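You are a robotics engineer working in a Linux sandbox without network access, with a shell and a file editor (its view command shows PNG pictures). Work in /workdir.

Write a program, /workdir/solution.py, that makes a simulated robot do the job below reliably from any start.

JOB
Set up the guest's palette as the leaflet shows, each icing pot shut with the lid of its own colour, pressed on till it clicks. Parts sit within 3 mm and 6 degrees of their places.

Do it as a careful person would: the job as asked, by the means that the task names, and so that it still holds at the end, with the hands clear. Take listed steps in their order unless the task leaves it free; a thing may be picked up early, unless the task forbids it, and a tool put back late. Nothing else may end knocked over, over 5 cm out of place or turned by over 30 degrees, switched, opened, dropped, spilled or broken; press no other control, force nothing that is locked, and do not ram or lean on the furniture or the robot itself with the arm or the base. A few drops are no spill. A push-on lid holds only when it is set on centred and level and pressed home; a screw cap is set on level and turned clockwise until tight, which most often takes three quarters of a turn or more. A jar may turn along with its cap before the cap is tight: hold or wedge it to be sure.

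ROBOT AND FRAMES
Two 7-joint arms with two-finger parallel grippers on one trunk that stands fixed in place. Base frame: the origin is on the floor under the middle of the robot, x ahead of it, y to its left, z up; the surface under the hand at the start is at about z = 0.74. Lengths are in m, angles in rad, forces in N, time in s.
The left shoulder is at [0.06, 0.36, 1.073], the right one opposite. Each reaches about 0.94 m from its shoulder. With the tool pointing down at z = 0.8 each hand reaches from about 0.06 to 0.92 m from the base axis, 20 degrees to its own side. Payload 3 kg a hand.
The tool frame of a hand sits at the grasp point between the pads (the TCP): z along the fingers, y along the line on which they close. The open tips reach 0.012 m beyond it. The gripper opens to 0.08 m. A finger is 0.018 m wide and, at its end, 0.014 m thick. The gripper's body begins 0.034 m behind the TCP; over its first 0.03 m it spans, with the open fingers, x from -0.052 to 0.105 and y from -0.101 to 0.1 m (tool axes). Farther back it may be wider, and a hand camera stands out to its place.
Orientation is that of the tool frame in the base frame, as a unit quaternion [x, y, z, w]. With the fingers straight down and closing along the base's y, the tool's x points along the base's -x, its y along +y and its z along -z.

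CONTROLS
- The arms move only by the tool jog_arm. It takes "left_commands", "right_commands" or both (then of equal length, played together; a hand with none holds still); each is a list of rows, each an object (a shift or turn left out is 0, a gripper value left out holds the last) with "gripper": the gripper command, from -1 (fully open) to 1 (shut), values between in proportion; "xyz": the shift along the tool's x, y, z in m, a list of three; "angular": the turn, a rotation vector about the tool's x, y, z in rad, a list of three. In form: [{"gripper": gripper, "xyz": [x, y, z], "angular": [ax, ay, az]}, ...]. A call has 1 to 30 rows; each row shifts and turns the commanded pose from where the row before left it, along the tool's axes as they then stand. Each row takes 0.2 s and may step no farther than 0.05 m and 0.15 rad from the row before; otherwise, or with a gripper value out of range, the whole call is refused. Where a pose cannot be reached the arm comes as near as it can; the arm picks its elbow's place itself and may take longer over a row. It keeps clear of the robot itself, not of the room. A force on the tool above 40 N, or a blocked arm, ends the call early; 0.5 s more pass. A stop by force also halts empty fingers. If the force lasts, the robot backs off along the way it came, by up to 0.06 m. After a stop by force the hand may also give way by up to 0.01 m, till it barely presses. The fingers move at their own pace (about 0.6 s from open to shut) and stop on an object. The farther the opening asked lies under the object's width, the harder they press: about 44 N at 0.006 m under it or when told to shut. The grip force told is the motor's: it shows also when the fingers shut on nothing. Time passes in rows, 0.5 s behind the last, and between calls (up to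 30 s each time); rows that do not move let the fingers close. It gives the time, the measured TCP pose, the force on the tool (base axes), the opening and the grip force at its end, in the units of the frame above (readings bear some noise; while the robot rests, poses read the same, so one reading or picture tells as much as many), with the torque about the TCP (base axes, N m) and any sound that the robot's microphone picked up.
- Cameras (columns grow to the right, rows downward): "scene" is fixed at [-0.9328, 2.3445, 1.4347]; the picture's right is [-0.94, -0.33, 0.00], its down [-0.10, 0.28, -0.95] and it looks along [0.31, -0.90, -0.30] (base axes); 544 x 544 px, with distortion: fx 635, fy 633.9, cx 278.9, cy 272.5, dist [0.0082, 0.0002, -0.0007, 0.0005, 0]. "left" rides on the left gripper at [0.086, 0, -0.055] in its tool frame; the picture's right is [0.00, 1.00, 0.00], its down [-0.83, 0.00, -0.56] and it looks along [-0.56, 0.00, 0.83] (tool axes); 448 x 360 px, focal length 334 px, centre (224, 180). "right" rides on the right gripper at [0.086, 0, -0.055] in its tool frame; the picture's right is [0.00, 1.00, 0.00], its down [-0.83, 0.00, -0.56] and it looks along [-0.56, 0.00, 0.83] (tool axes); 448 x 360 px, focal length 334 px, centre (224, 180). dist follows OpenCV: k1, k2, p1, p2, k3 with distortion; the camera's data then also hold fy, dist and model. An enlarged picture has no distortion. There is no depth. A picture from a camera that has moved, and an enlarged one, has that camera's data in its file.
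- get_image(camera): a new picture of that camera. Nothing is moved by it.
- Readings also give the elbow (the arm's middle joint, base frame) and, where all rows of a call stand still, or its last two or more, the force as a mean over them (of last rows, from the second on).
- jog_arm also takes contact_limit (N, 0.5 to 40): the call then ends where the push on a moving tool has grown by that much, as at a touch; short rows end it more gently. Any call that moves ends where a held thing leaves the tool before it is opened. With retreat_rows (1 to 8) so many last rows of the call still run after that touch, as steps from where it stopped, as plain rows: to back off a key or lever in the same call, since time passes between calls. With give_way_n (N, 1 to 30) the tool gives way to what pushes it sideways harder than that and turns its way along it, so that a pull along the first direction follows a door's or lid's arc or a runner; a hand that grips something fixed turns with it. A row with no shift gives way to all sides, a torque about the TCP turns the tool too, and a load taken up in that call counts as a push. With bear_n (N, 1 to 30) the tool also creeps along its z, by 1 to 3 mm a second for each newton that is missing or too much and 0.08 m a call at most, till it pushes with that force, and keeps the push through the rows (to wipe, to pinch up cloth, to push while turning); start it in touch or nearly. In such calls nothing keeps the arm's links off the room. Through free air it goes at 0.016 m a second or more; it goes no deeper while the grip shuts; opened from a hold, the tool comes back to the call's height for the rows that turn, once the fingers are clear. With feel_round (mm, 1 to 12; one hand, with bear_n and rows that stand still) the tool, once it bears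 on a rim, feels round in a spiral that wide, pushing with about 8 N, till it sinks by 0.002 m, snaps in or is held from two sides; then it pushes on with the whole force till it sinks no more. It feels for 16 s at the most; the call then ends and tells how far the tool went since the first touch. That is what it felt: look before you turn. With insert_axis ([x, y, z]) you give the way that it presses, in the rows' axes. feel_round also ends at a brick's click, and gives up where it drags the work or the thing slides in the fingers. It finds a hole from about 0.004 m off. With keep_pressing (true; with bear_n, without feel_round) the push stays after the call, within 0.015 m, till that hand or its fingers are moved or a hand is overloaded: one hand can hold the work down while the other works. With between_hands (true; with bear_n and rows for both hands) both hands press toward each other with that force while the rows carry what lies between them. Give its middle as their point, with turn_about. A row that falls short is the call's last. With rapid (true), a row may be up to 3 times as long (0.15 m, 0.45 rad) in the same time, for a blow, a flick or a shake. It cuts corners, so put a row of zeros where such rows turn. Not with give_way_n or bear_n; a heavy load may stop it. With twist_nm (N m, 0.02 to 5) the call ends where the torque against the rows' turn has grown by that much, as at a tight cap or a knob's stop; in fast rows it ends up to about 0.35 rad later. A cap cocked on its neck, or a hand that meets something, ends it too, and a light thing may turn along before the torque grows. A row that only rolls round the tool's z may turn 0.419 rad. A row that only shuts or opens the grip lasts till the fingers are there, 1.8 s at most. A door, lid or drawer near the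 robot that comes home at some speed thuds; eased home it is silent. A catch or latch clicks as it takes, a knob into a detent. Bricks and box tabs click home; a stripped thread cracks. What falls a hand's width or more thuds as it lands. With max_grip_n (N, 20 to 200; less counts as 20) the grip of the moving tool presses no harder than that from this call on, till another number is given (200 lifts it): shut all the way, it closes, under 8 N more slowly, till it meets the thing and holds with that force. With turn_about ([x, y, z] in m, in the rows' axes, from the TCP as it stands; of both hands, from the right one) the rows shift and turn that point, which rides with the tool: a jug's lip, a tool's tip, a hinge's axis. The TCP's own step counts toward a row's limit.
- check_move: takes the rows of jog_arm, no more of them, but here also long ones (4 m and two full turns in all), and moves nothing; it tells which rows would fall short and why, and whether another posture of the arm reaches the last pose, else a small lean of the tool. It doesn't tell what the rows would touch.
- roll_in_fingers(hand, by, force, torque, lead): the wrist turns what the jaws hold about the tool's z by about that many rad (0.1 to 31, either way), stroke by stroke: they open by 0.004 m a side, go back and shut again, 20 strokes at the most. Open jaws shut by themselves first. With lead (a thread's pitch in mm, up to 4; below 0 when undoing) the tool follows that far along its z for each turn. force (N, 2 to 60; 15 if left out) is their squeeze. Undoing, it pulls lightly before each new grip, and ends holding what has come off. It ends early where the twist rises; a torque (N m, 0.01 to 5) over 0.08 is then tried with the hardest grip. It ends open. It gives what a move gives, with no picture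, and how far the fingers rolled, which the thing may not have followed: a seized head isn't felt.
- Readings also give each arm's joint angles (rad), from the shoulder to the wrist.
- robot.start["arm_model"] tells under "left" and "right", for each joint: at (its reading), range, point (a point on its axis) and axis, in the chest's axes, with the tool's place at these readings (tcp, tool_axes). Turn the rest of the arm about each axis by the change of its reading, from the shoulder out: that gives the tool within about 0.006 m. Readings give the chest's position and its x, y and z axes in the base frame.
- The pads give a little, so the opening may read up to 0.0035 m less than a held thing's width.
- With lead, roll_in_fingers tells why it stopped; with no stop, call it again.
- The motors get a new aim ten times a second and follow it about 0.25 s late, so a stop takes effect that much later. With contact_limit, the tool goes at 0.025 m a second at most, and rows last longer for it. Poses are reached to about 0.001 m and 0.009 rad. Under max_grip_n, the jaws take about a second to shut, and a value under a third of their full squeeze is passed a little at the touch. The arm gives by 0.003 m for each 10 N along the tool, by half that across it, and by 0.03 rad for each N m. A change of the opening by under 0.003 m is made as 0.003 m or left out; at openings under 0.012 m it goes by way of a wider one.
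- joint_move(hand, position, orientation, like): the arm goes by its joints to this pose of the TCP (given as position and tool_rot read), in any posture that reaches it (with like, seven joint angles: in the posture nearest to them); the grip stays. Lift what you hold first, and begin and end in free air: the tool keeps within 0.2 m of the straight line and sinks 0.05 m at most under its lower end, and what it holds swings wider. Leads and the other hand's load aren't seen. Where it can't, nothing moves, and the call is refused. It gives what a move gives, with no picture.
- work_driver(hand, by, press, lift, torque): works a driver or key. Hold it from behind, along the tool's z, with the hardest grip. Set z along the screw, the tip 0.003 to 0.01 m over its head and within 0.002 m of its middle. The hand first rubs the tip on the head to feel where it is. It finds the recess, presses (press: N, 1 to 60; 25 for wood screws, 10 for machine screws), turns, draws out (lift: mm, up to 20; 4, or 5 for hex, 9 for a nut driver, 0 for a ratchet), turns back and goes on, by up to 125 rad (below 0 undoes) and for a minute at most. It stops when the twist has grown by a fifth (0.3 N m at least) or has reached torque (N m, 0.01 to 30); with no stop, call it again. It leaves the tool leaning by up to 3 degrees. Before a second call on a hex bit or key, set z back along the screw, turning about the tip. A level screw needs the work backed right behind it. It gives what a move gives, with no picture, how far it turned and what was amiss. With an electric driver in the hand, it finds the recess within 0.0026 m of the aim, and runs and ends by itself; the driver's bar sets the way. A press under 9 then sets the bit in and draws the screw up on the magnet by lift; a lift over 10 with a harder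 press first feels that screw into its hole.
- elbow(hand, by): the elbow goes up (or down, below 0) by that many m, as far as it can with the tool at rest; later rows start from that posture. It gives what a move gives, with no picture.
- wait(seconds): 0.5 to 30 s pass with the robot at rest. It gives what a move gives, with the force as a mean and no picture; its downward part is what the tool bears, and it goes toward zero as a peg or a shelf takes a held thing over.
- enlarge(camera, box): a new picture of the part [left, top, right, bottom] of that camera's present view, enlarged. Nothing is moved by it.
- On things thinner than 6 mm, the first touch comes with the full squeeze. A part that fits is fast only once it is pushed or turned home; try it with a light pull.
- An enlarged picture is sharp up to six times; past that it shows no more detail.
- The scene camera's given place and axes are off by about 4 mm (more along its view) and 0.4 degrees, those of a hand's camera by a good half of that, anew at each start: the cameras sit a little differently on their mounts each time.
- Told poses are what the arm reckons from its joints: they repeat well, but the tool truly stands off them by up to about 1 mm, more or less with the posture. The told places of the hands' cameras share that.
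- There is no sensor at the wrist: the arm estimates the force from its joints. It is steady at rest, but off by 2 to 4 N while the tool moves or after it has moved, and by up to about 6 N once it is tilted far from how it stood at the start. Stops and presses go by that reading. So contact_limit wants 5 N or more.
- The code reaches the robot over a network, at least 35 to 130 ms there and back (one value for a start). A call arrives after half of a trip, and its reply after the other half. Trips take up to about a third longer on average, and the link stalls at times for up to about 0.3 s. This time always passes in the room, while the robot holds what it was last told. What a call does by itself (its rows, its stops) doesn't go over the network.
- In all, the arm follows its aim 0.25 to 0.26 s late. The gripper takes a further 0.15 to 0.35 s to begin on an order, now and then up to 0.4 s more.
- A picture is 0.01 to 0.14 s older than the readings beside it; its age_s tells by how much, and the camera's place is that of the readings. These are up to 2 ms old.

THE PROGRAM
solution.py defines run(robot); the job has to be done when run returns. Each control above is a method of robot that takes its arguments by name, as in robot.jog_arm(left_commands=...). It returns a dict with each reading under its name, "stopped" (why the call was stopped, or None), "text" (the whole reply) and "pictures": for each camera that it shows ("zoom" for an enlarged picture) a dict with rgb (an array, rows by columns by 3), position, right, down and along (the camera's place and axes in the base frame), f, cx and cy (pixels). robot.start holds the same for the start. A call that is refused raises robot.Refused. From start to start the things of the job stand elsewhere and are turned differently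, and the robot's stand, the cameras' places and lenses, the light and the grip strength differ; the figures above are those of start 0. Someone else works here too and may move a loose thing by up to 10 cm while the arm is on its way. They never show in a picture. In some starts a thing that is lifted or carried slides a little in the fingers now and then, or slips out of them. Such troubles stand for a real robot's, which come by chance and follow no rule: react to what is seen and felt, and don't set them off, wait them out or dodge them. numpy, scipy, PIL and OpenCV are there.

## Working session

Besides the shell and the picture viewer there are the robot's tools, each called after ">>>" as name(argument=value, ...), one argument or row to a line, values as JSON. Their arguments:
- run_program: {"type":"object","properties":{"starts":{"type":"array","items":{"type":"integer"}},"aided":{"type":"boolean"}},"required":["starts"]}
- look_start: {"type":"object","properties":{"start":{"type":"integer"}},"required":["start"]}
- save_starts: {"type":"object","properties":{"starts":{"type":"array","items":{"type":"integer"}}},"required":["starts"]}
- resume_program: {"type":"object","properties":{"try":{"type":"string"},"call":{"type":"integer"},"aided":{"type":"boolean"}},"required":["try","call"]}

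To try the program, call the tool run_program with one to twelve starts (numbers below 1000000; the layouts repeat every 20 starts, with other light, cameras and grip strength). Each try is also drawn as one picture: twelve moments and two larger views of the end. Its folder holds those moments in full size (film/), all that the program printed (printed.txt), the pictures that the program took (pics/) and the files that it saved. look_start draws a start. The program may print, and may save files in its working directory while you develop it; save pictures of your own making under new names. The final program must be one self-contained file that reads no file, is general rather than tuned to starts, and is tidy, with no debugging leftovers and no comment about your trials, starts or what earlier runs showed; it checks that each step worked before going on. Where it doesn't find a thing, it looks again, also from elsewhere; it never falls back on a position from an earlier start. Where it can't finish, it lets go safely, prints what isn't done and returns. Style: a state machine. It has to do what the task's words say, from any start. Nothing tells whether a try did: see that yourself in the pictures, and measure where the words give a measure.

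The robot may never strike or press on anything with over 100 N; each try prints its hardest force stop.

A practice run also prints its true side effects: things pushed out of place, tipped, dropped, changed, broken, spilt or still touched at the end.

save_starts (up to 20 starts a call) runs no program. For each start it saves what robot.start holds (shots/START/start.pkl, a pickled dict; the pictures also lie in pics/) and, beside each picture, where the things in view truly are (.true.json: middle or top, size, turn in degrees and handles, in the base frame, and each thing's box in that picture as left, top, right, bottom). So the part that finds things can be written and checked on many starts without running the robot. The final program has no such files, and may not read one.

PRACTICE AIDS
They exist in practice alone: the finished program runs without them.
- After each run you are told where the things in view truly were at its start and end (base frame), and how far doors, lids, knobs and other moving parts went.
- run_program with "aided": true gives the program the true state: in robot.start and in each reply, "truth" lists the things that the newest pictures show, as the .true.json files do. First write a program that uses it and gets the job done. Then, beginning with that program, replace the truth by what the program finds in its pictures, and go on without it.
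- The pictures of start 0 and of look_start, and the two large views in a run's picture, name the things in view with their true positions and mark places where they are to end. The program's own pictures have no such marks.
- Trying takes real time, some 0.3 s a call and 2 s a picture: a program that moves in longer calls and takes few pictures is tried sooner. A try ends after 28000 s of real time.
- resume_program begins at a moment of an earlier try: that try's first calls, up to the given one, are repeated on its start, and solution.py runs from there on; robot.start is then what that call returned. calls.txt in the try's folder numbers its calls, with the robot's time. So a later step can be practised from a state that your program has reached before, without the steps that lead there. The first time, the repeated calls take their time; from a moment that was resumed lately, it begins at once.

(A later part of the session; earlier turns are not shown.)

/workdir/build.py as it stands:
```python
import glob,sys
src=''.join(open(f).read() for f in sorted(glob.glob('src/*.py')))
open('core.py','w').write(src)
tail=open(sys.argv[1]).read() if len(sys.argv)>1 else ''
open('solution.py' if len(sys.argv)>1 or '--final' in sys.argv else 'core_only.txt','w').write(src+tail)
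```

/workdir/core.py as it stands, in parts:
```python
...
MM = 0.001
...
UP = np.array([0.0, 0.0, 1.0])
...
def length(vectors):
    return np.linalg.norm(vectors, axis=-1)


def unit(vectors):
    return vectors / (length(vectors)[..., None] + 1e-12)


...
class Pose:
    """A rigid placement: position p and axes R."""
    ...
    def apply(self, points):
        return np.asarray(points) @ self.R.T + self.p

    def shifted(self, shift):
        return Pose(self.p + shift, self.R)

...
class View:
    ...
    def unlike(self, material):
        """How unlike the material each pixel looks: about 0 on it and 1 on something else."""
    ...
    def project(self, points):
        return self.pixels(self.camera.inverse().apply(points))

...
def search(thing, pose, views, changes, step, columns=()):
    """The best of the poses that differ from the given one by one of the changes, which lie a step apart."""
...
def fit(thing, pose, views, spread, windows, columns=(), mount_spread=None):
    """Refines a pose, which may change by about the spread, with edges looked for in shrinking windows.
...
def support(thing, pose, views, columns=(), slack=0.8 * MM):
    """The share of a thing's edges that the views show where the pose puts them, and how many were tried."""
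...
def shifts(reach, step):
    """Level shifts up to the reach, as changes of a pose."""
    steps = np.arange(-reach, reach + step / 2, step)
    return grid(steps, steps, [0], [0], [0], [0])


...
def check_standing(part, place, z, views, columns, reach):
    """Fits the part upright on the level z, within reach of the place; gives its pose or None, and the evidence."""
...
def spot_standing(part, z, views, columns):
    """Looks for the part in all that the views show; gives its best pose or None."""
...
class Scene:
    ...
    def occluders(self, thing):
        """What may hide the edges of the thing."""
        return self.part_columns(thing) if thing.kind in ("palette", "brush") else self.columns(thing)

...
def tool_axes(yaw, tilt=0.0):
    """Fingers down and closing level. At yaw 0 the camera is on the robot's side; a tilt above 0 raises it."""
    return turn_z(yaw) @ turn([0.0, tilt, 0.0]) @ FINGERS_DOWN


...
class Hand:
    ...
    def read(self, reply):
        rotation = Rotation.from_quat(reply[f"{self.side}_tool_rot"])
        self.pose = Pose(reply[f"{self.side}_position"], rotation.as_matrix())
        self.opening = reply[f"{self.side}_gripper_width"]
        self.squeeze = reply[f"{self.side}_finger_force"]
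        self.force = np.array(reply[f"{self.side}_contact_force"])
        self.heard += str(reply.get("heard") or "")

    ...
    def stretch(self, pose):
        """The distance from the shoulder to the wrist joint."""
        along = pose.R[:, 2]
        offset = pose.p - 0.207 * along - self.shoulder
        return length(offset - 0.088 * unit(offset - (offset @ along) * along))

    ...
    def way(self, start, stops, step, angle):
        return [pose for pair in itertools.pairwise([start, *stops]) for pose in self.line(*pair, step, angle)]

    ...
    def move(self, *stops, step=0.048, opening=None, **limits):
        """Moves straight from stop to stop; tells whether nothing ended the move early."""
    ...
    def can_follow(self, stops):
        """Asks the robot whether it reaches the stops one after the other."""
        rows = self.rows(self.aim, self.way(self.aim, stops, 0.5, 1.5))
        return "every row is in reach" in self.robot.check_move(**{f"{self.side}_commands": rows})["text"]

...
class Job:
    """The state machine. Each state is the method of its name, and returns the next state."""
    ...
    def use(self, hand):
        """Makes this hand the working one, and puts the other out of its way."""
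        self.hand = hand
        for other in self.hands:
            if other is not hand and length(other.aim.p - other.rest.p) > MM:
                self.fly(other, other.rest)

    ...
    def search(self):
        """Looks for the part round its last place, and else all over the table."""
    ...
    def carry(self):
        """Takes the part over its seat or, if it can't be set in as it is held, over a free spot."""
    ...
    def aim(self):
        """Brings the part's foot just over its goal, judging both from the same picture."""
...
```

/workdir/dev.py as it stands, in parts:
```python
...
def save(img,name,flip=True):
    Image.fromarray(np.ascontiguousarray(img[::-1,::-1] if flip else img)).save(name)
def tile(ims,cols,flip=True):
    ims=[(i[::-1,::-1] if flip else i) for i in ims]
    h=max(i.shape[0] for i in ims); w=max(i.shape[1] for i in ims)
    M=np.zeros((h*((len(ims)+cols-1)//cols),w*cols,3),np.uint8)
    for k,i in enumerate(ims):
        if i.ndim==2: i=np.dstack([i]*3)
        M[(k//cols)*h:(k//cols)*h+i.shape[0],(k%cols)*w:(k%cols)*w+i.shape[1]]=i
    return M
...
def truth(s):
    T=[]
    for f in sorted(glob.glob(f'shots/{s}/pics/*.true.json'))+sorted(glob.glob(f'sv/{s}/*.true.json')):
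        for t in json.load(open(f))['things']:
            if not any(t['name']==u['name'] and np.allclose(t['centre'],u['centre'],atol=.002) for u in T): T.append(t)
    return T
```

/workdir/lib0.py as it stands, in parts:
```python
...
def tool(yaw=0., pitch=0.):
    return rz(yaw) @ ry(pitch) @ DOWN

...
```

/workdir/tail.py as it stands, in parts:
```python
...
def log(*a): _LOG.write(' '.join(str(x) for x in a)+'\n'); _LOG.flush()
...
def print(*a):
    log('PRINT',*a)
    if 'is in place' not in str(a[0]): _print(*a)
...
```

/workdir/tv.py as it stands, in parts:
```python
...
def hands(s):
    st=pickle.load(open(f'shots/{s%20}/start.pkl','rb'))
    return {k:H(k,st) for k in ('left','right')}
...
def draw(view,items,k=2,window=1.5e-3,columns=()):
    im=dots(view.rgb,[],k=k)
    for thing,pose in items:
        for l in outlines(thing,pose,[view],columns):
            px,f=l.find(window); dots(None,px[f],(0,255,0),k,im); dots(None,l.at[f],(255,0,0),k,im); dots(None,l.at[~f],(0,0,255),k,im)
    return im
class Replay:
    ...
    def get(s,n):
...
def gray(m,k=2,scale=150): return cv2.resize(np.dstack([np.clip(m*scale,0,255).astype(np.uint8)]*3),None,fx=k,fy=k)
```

View /workdir/v/a.png

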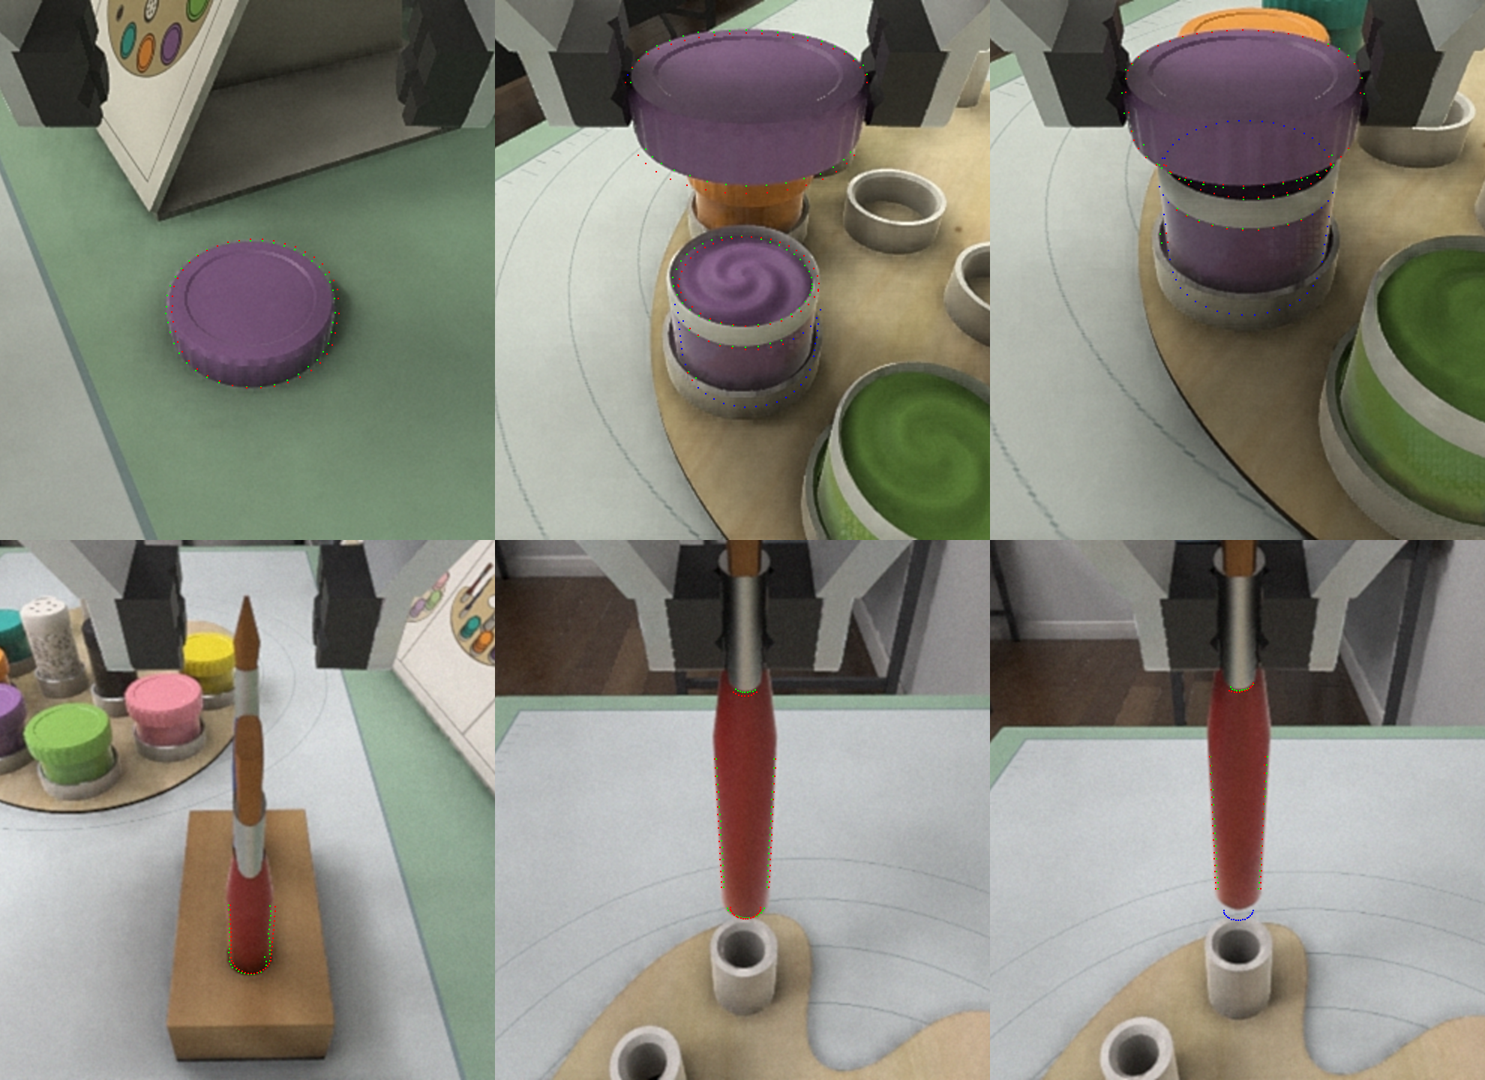

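```bash
cd /workdir && cat > t2.py <<'E'
from tv import *
import re
def T(v): return v.truth['things'] if isinstance(v.truth,dict) else v.truth
def tru(v,name,near):
    c=[np.array(t['centre']) for t in T(v) if t['name']==name and length(np.array(t['centre'])-near)<.012]
    return c[0] if c else None
rows=[]
for s in (0,1,3,4,5):
    R=Replay(f'010_start{s}'); L=open(R.dir+'/log.txt').read()
    for m in re.finditer(r'plan (left|right) cost \S+ tilt (\d+) yaw (\S+) (\S+) at [^\n]*\n\[\d+ [^\n]*approach (\w+) lid[^\n]*\n  seen[^\n]*\n\[(\d+) [^\n]*\n[^\n]*carry[^\n]*\n[^\n]*aim[^\n]*\n  load#(\d+)',L):
        n0,n1=int(m[6]),int(m[7])
        v,sc,p=R.get(n1); hold=Pose(*R.V[n1]['hold']); pot=sc.parts['pot',p.colour]
        tl=tru(v,'pot lid',(v.tool@hold).apply(UP*.0055)); tp=tru(v,'icing pot',pot.pose.apply(UP*.017))
        if tl is None or tp is None: continue
        pp,_=check_standing(pot,pot.pose.p[:2],pot.pose.p[2],[v],sc.occluders(pot),2*MM)
        if pp is None: print('nopot',s,n1); continue
        ax=unit(v.tool.R[:,0]*[1,1,0]); ay=v.tool.R[:,1]
        W=(2*MM,MM,.7*MM)
        ests=[hold,fit(p,hold,[v],(.7*MM,.5*MM,.7*MM,0,.01,0),W),fit(p,hold,[v],(3*MM,1*MM,1e-5,0,0,0),(4*MM,)+W),fit(p,hold,[v],(3*MM,1*MM,3*MM,0,0,0),(4*MM,)+W)]
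        ez=(fit(pot,pp,[v],(.003,.003,.003,0,0,0),W,sc.occluders(pot)).p-pp.p)
        e=[((v.tool@q).apply(UP*.0055)-tl)-(pp.p-tp) for q in ests]
        ee=[x@ax*1e3 for x in e]+[e[0]@ay*1e3,e[3]@ay*1e3,ez[2]*1e3,ez@ax*1e3,(ests[3].p-hold.p)[2]*1e3,(pp.p-tp)@ax*1e3,((v.tool@hold).apply(UP*.0055)-tl)[2]*1e3]
        rows.append(ee); print(s,n1,m[1][0],m[2],p.colour[:3],np.array(ee))
rows=np.array(rows); print(rows.mean(0),rows.std(0))
E
python t2.py
```

```text
0 177 r 0 tea [-0.18 -0.53 -0.23 -1.08  0.2   0.55  0.38  0.47  0.96  0.2  -0.16]
0 197 r 12 ora [-0.02 -0.4  -0.39 -0.55 -0.6  -0.34  0.08  0.03  0.13  0.02 -0.8 ]
0 217 r 0 pur [-0.85 -1.18 -0.72 -1.74  0.19  0.5  -0.08 -0.04  1.2   1.13 -0.03]
0 237 r 0 gre [-2.54 -2.32 -1.69 -2.45  0.18  0.47 -0.7  -0.43  0.78  1.56 -1.01]
0 257 r 0 pin [-0.25  0.33  0.89  0.48  0.73  0.84  0.3   0.14  0.31  0.07 -0.62]
0 284 r 0 yel [-0.41 -0.21  0.51 -0.53 -1.39 -1.22 -0.35 -0.2   1.23  0.34  0.19]
1 187 r 0 ora [ 0.16 -0.3   0.01 -0.53 -0.26 -0.96 -1.76 -0.89  0.72  0.26 -0.32]
1 207 r 0 pur [-0.97 -1.71 -1.55 -2.37  0.83  0.07 -0.05 -0.01  0.96  1.66 -0.32]
1 241 r 0 gre [-1.03 -0.97 -0.58 -1.07  0.4  -0.12 -0.46 -0.23  0.53  0.39 -0.19]
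1 261 r 0 pin [-1.14 -0.95 -0.43 -1.    0.24 -0.37 -0.49 -0.3   0.65  0.75  0.47]
1 282 l 0 yel [ 0.7   0.94  1.95 -0.12  1.21  0.34  0.96  0.46  1.42 -0.18  0.58]
3 189 r 0 ora [ 0.07 -0.94 -1.23 -1.45  0.8  -0.03  1.27  0.78  0.14  0.56 -0.33]
3 209 r 0 pur [-1.26 -1.42 -0.39 -1.58  0.59  0.03 -1.44 -0.77  0.72  0.32 -0.3 ]
3 230 r 0 gre [-0.58 -0.88 -0.19 -1.11  0.81  0.31  0.16  0.12  0.59  0.46 -0.11]
3 252 r 0 pin [ 0.68  0.78  1.53  0.68  0.8   0.03  0.16  0.07  0.53 -1.25  0.13]
3 273 r 0 yel [-0.1  -0.46  0.14 -0.69  0.32 -0.56  0.37  0.13  0.57 -0.16 -0.25]
4 163 r 0 tea [-0.86 -1.07 -0.63 -1.42  0.22  0.32  0.52  0.31  0.82  0.29 -0.19]
4 183 r 0 ora [-0.17 -0.29 -0.18 -0.35  0.45  0.4   0.22  0.1   0.14  0.1  -1.21]
4 211 l 0 pur [-0.26 -0.29  0.75 -0.93  0.18  0.05 -0.07 -0.01  2.01 -0.27 -0.15]
4 231 l 0 gre [ 1.25  0.76  1.26  0.19 -0.14 -0.32  0.4   0.18  1.41 -0.81 -0.15]
4 253 r 0 pin [ 1.26  1.21  1.38  0.55  0.44  0.54  0.47  0.28  0.45 -0.54 -0.24]
4 291 r 12 yel [-0.73 -1.28 -0.96 -2.01 -0.64 -0.69 -0.65 -0.53  0.77  0.3  -0.49]
5 211 l 0 ora [-0.2  -0.44  0.56 -1.47  0.18 -0.06 -1.31 -0.76  2.41  0.63  0.34]
5 232 r 12 pur [ 1.71  1.41  0.01 -1.06 -0.45 -0.9  -0.64 -0.49  0.88  0.26 -0.31]
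[-0.24 -0.43 -0.01 -0.9   0.22 -0.05 -0.11 -0.07  0.85  0.25 -0.23] [0.91 0.92 0.94 0.84 0.57 0.52 0.71 0.41 0.54 0.64 0.41]
```

```bash
cd /workdir && cat > tail_probe.py <<'E'

def run(robot):
    J=Job(robot); h=J.hands[1]; J.use(h)
    out=open('log.txt','w')
    for y in (-0.35,-0.27):
      for yaw in (0,60,-60,120):
        h.move(Pose([0.36,y,1.0],tool_axes(np.radians(yaw))))
        for tilt in (0,-12,12):
            res=[]
            for x in (0.34,0.31,0.29,0.27,0.25,0.23,0.2):
                p=Pose([x,y,0.752],tool_axes(np.radians(yaw),np.radians(tilt)))
                res.append(f"{h.stretch(p):.3f}{'+' if h.can_follow([p.shifted(UP*.06),p]) else '-'}")
            out.write(f"{y} {yaw} {tilt} {' '.join(res)}\n"); out.flush()
    p=Pose([0.23,-0.35,0.752],tool_axes(0))
    out.write(robot.check_move(right_commands=h.rows(h.aim,h.way(h.aim,[p],.5,1.5)))['text'])
E
python build.py tail_probe.py; sed -n '166,170p' runs/010_start2/calls.txt | cut -c1-250; cat > t1.py <<'E'
from tv import *
ims=[]
R=Replay('010_start0')
for n in (333,335,337,339):
    v,sc,p=R.get(n)
    b=sc.parts['brush','blue']
    print(n,p.pose.p,b.pose and b.pose.p)
    if n==333:
        q=search(p,Pose(p.pose.p),[v],shifts(.014,.002),.002,sc.occluders(p)); q=fit(p,q,[v],(0.02, 0.02, 0, .02,.02, 0), (2.5 * MM, 1.5 * MM, MM),sc.occluders(p)); print(q.p,support(p,q,[v],sc.occluders(p)))
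        ims.append(draw(v,[(p,q)],k=2,columns=sc.occluders(p)))
    else: ims.append(draw(v,[],k=2))
im=tile(ims,2); save(cv2.resize(im,None,fx=.75,fy=.75,interpolation=cv2.INTER_AREA),'v/a.png',False)
E
python t1.py
```

```text
166 263.0 s jog_arm
167 263.2 s check_move
168 268.1 s jog_arm
169 269.6 s jog_arm
170 271.5 s jog_arm
333 [ 0.63 -0.34  0.74] [ 0.62 -0.29  0.74]
[ 0.64 -0.35  0.74] (np.float64(0.8636363636363636), 22)
335 [ 0.63 -0.34  0.74] [ 0.62 -0.29  0.74]
337 [ 0.63 -0.34  0.74] [ 0.62 -0.29  0.74]
339 [ 0.63 -0.34  0.74] [ 0.62 -0.29  0.74]
```

>>> run_program(
  starts=[2],
  aided=true,
)

```text
start 2: the program ran to its end; ended at 60 s after 178 calls; force stops 0; side effects: none; picture: runs/011_start2/film.png
truly, at the start (base frame, m): welled palette middle [0.47, 0.005, 0.757], turned -90.0 degrees; icing pot middle [0.416, 0.273, 0.757], turned -106.0 degrees; icing pot middle [0.45, 0.203, 0.757], turned 136.0 degrees; icing pot middle [0.561, 0.219, 0.757], turned -62.0 degrees; icing pot middle [0.33, 0.276, 0.757], turned -100.0 degrees; icing pot middle [0.278, 0.14, 0.757], turned 1.0 degrees; icing pot middle [0.544, 0.292, 0.757], turned 137.0 degrees; sprinkle shaker middle [0.639, 0.103, 0.77], turned 26.0 degrees; sprinkle shaker middle [0.291, 0.208, 0.77], turned -63.0 degrees; round brush middle [0.628, -0.136, 0.813], turned -87.0 degrees; flat brush middle [0.631, -0.188, 0.806], turned -87.0 degrees; pot lid middle [0.404, -0.326, 0.745], turned -53.0 degrees; pot lid middle [0.318, -0.231, 0.745], turned 52.0 degrees; pot lid middle [0.293, -0.351, 0.745], turned 58.0 degrees; brush block middle [0.63, -0.162, 0.756], turned -87.0 degrees; leaflet middle [0.803, 0.087, 0.873], turned -92.0 degrees
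truly, at the end (base frame, m): welled palette middle [0.47, 0.005, 0.757], turned -90.0 degrees; icing pot middle [0.416, 0.273, 0.757], turned -106.0 degrees; icing pot middle [0.45, 0.203, 0.757], turned 136.0 degrees; icing pot middle [0.561, 0.219, 0.757], turned -62.0 degrees; icing pot middle [0.33, 0.276, 0.757], turned -100.0 degrees; icing pot middle [0.278, 0.14, 0.757], turned 1.0 degrees; icing pot middle [0.544, 0.292, 0.757], turned 137.0 degrees; sprinkle shaker middle [0.639, 0.103, 0.77], turned 26.0 degrees; sprinkle shaker middle [0.291, 0.208, 0.77], turned -63.0 degrees; round brush middle [0.628, -0.136, 0.813], turned -87.0 degrees; flat brush middle [0.631, -0.188, 0.806], turned -87.0 degrees; pot lid middle [0.404, -0.326, 0.745], turned -53.0 degrees; pot lid middle [0.524, -0.241, 0.745], turned -131.0 degrees; pot lid middle [0.412, -0.234, 0.745], turned 107.0 degrees; pot lid middle [0.318, -0.231, 0.745], turned 52.0 degrees; pot lid middle [0.311, -0.144, 0.745], turned 84.0 degrees
```

View /workdir/v/a.png

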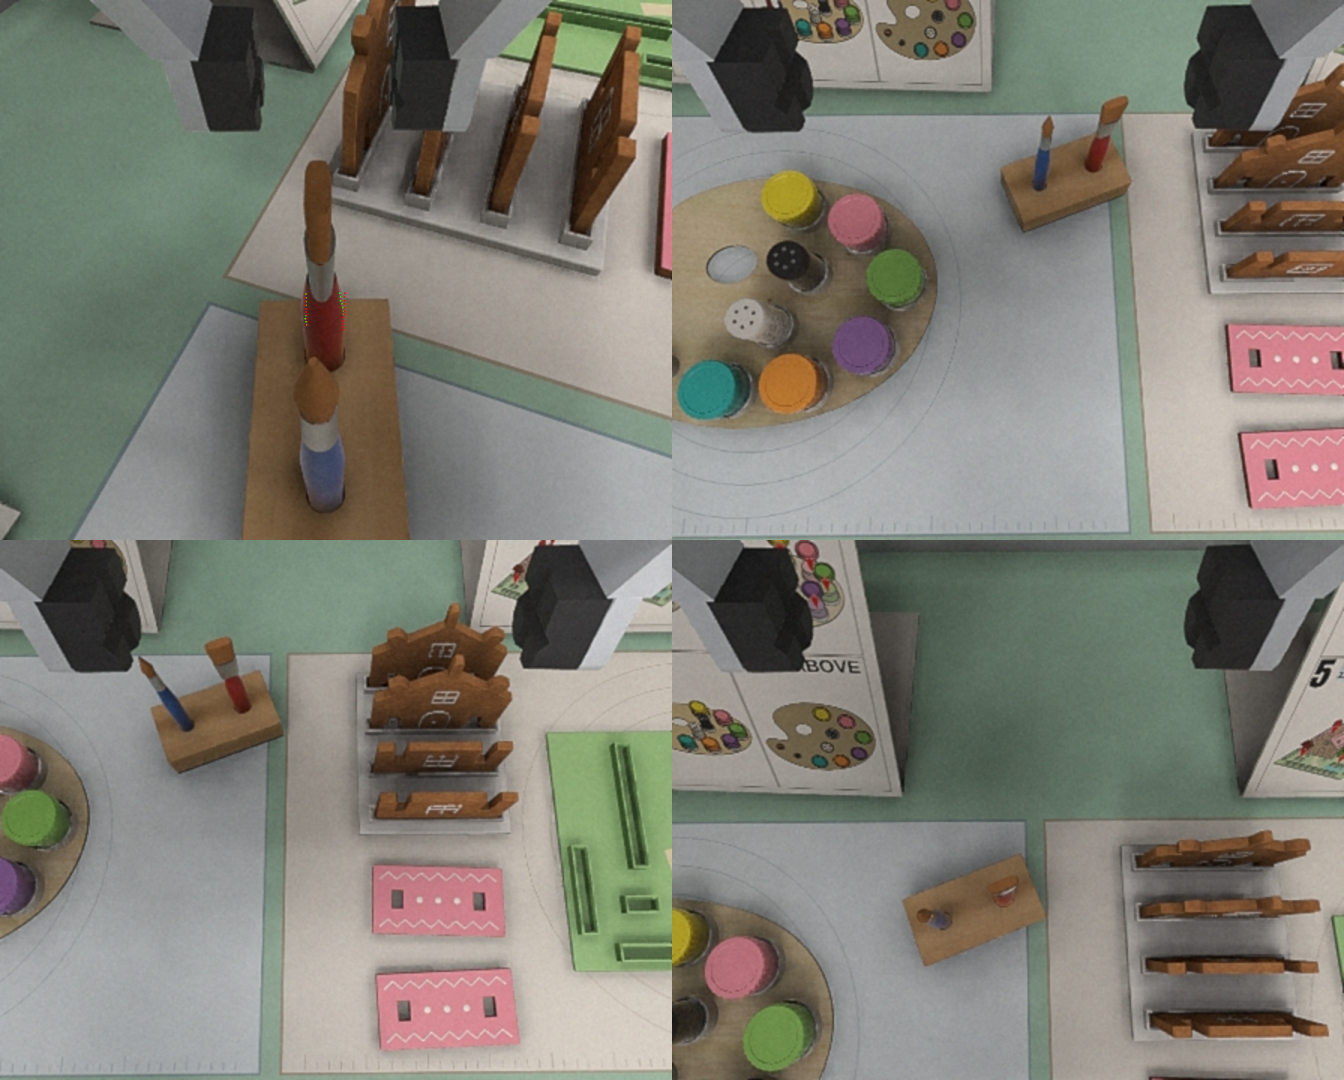

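```bash
cd /workdir && cat runs/011_start2/log.txt | cut -c1-300; cat > t1.py <<'E'
from tv import *
ims=[]
R=Replay('010_start0')
V=[R.get(n)[0] for n in (333,335,337,339)]
v,sc,p=R.get(333); b=sc.parts['brush','blue']
print(spot_standing(b,.744,V[1:],sc.occluders(b)))
for t in (p,b):
  q=fit(t,t.pose,V,(0.02, 0.02, 0, .02,.02, 0), (2.5 * MM, 1.5 * MM, MM),sc.occluders(t)); print(q.apply(UP*t.height/2)*1000,q.lean,[support(t,q,[v],sc.occluders(t)) for v in V]); t.pose=q
for v in V[:3]:
    c=v.project(b.pose.apply(UP*.07)).astype(int); k=5
    im=draw(v,[(b,b.pose)],k=k)
    y0=max(c[1]-60,0); x0=c[0]-30
    ims.append(im[k*y0:k*(y0+120),k*x0:k*(x0+60)]); ims.append(gray(v.unlike('blue'),k)[k*y0:k*(y0+120),k*x0:k*(x0+60)])
save(tile(ims,6),'v/a.png',False)
E
python t1.py
```

```text
-0.35 0 0 0.224+ 0.198+ 0.182- 0.167- 0.153- 0.141- 0.125-
-0.35 0 -12 0.204+ 0.183- 0.170- 0.159- 0.150- 0.143- 0.137-
-0.35 0 12 0.258+ 0.230+ 0.212+ 0.195+ 0.178- 0.162- 0.140-
-0.35 60 0 0.224+ 0.198+ 0.182- 0.167- 0.153- 0.141- 0.125-
-0.35 60 -12 0.213+ 0.189- 0.175- 0.161- 0.149- 0.139- 0.127-
-0.35 60 12 0.243+ 0.216+ 0.199+ 0.183- 0.167- 0.153- 0.133-
-0.35 -60 0 0.224+ 0.198+ 0.182- 0.167- 0.153- 0.141- 0.125-
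-0.35 -60 -12 0.214+ 0.191- 0.176- 0.162- 0.150- 0.139- 0.126-
-0.35 -60 12 0.241+ 0.214+ 0.197+ 0.181- 0.165- 0.151- 0.131-
-0.35 120 0 0.224+ 0.198+ 0.182- 0.167- 0.153- 0.141- 0.125-
-0.35 120 -12 0.241+ 0.214+ 0.197+ 0.181- 0.165- 0.151- 0.131-
-0.35 120 12 0.214+ 0.191- 0.176- 0.162- 0.150- 0.139- 0.126-
-0.27 0 0 0.236+ 0.211+ 0.196+ 0.181- 0.167- 0.155- 0.138-
-0.27 0 -12 0.215+ 0.194- 0.181- 0.169- 0.159- 0.150- 0.139-
-0.27 0 12 0.269+ 0.242+ 0.225+ 0.209+ 0.192- 0.177- 0.156-
-0.27 60 0 0.236+ 0.211+ 0.196+ 0.181- 0.167- 0.155- 0.138-
-0.27 60 -12 0.219+ 0.197- 0.183- 0.170- 0.159- 0.150- 0.139-
-0.27 60 12 0.262+ 0.237+ 0.221+ 0.205+ 0.190- 0.176- 0.157-
-0.27 -60 0 0.236+ 0.211+ 0.196+ 0.181- 0.167- 0.155- 0.138-
-0.27 -60 -12 0.233+ 0.210+ 0.195- 0.182- 0.169- 0.157- 0.141-
-0.27 -60 12 0.245+ 0.220+ 0.203+ 0.187- 0.172- 0.158- 0.140-
-0.27 120 0 0.236+ 0.211+ 0.196+ 0.181- 0.167- 0.155- 0.138-
-0.27 120 -12 0.245+ 0.220+ 0.203+ 0.187- 0.172- 0.158- 0.140-
-0.27 120 12 0.233+ 0.210+ 0.195- 0.182- 0.169- 0.157- 0.141-
right hand would fall short: row 1, 2 (row 1: the arm would meet the robot's body; short by 0.032 m and 0.244 rad; no clear posture reaches the last pose from here; it does with the tool turned by [-0.367, 0.367, 0.0] rad about the base axes)
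None
[ 633.25 -339.26  806.48] 0.022174948924269335 [(np.float64(1.0), 9), (np.float64(0.9772727272727273), 44), (np.float64(1.0), 43), (np.float64(0.6904761904761905), 42)]
[ 614.24 -290.97  812.99] 0.019816919489636056 [(np.float64(0.5125), 80), (np.float64(0.7228915662650602), 83), (np.float64(0.6144578313253012), 83), (np.float64(0.1951219512195122), 82)]
```

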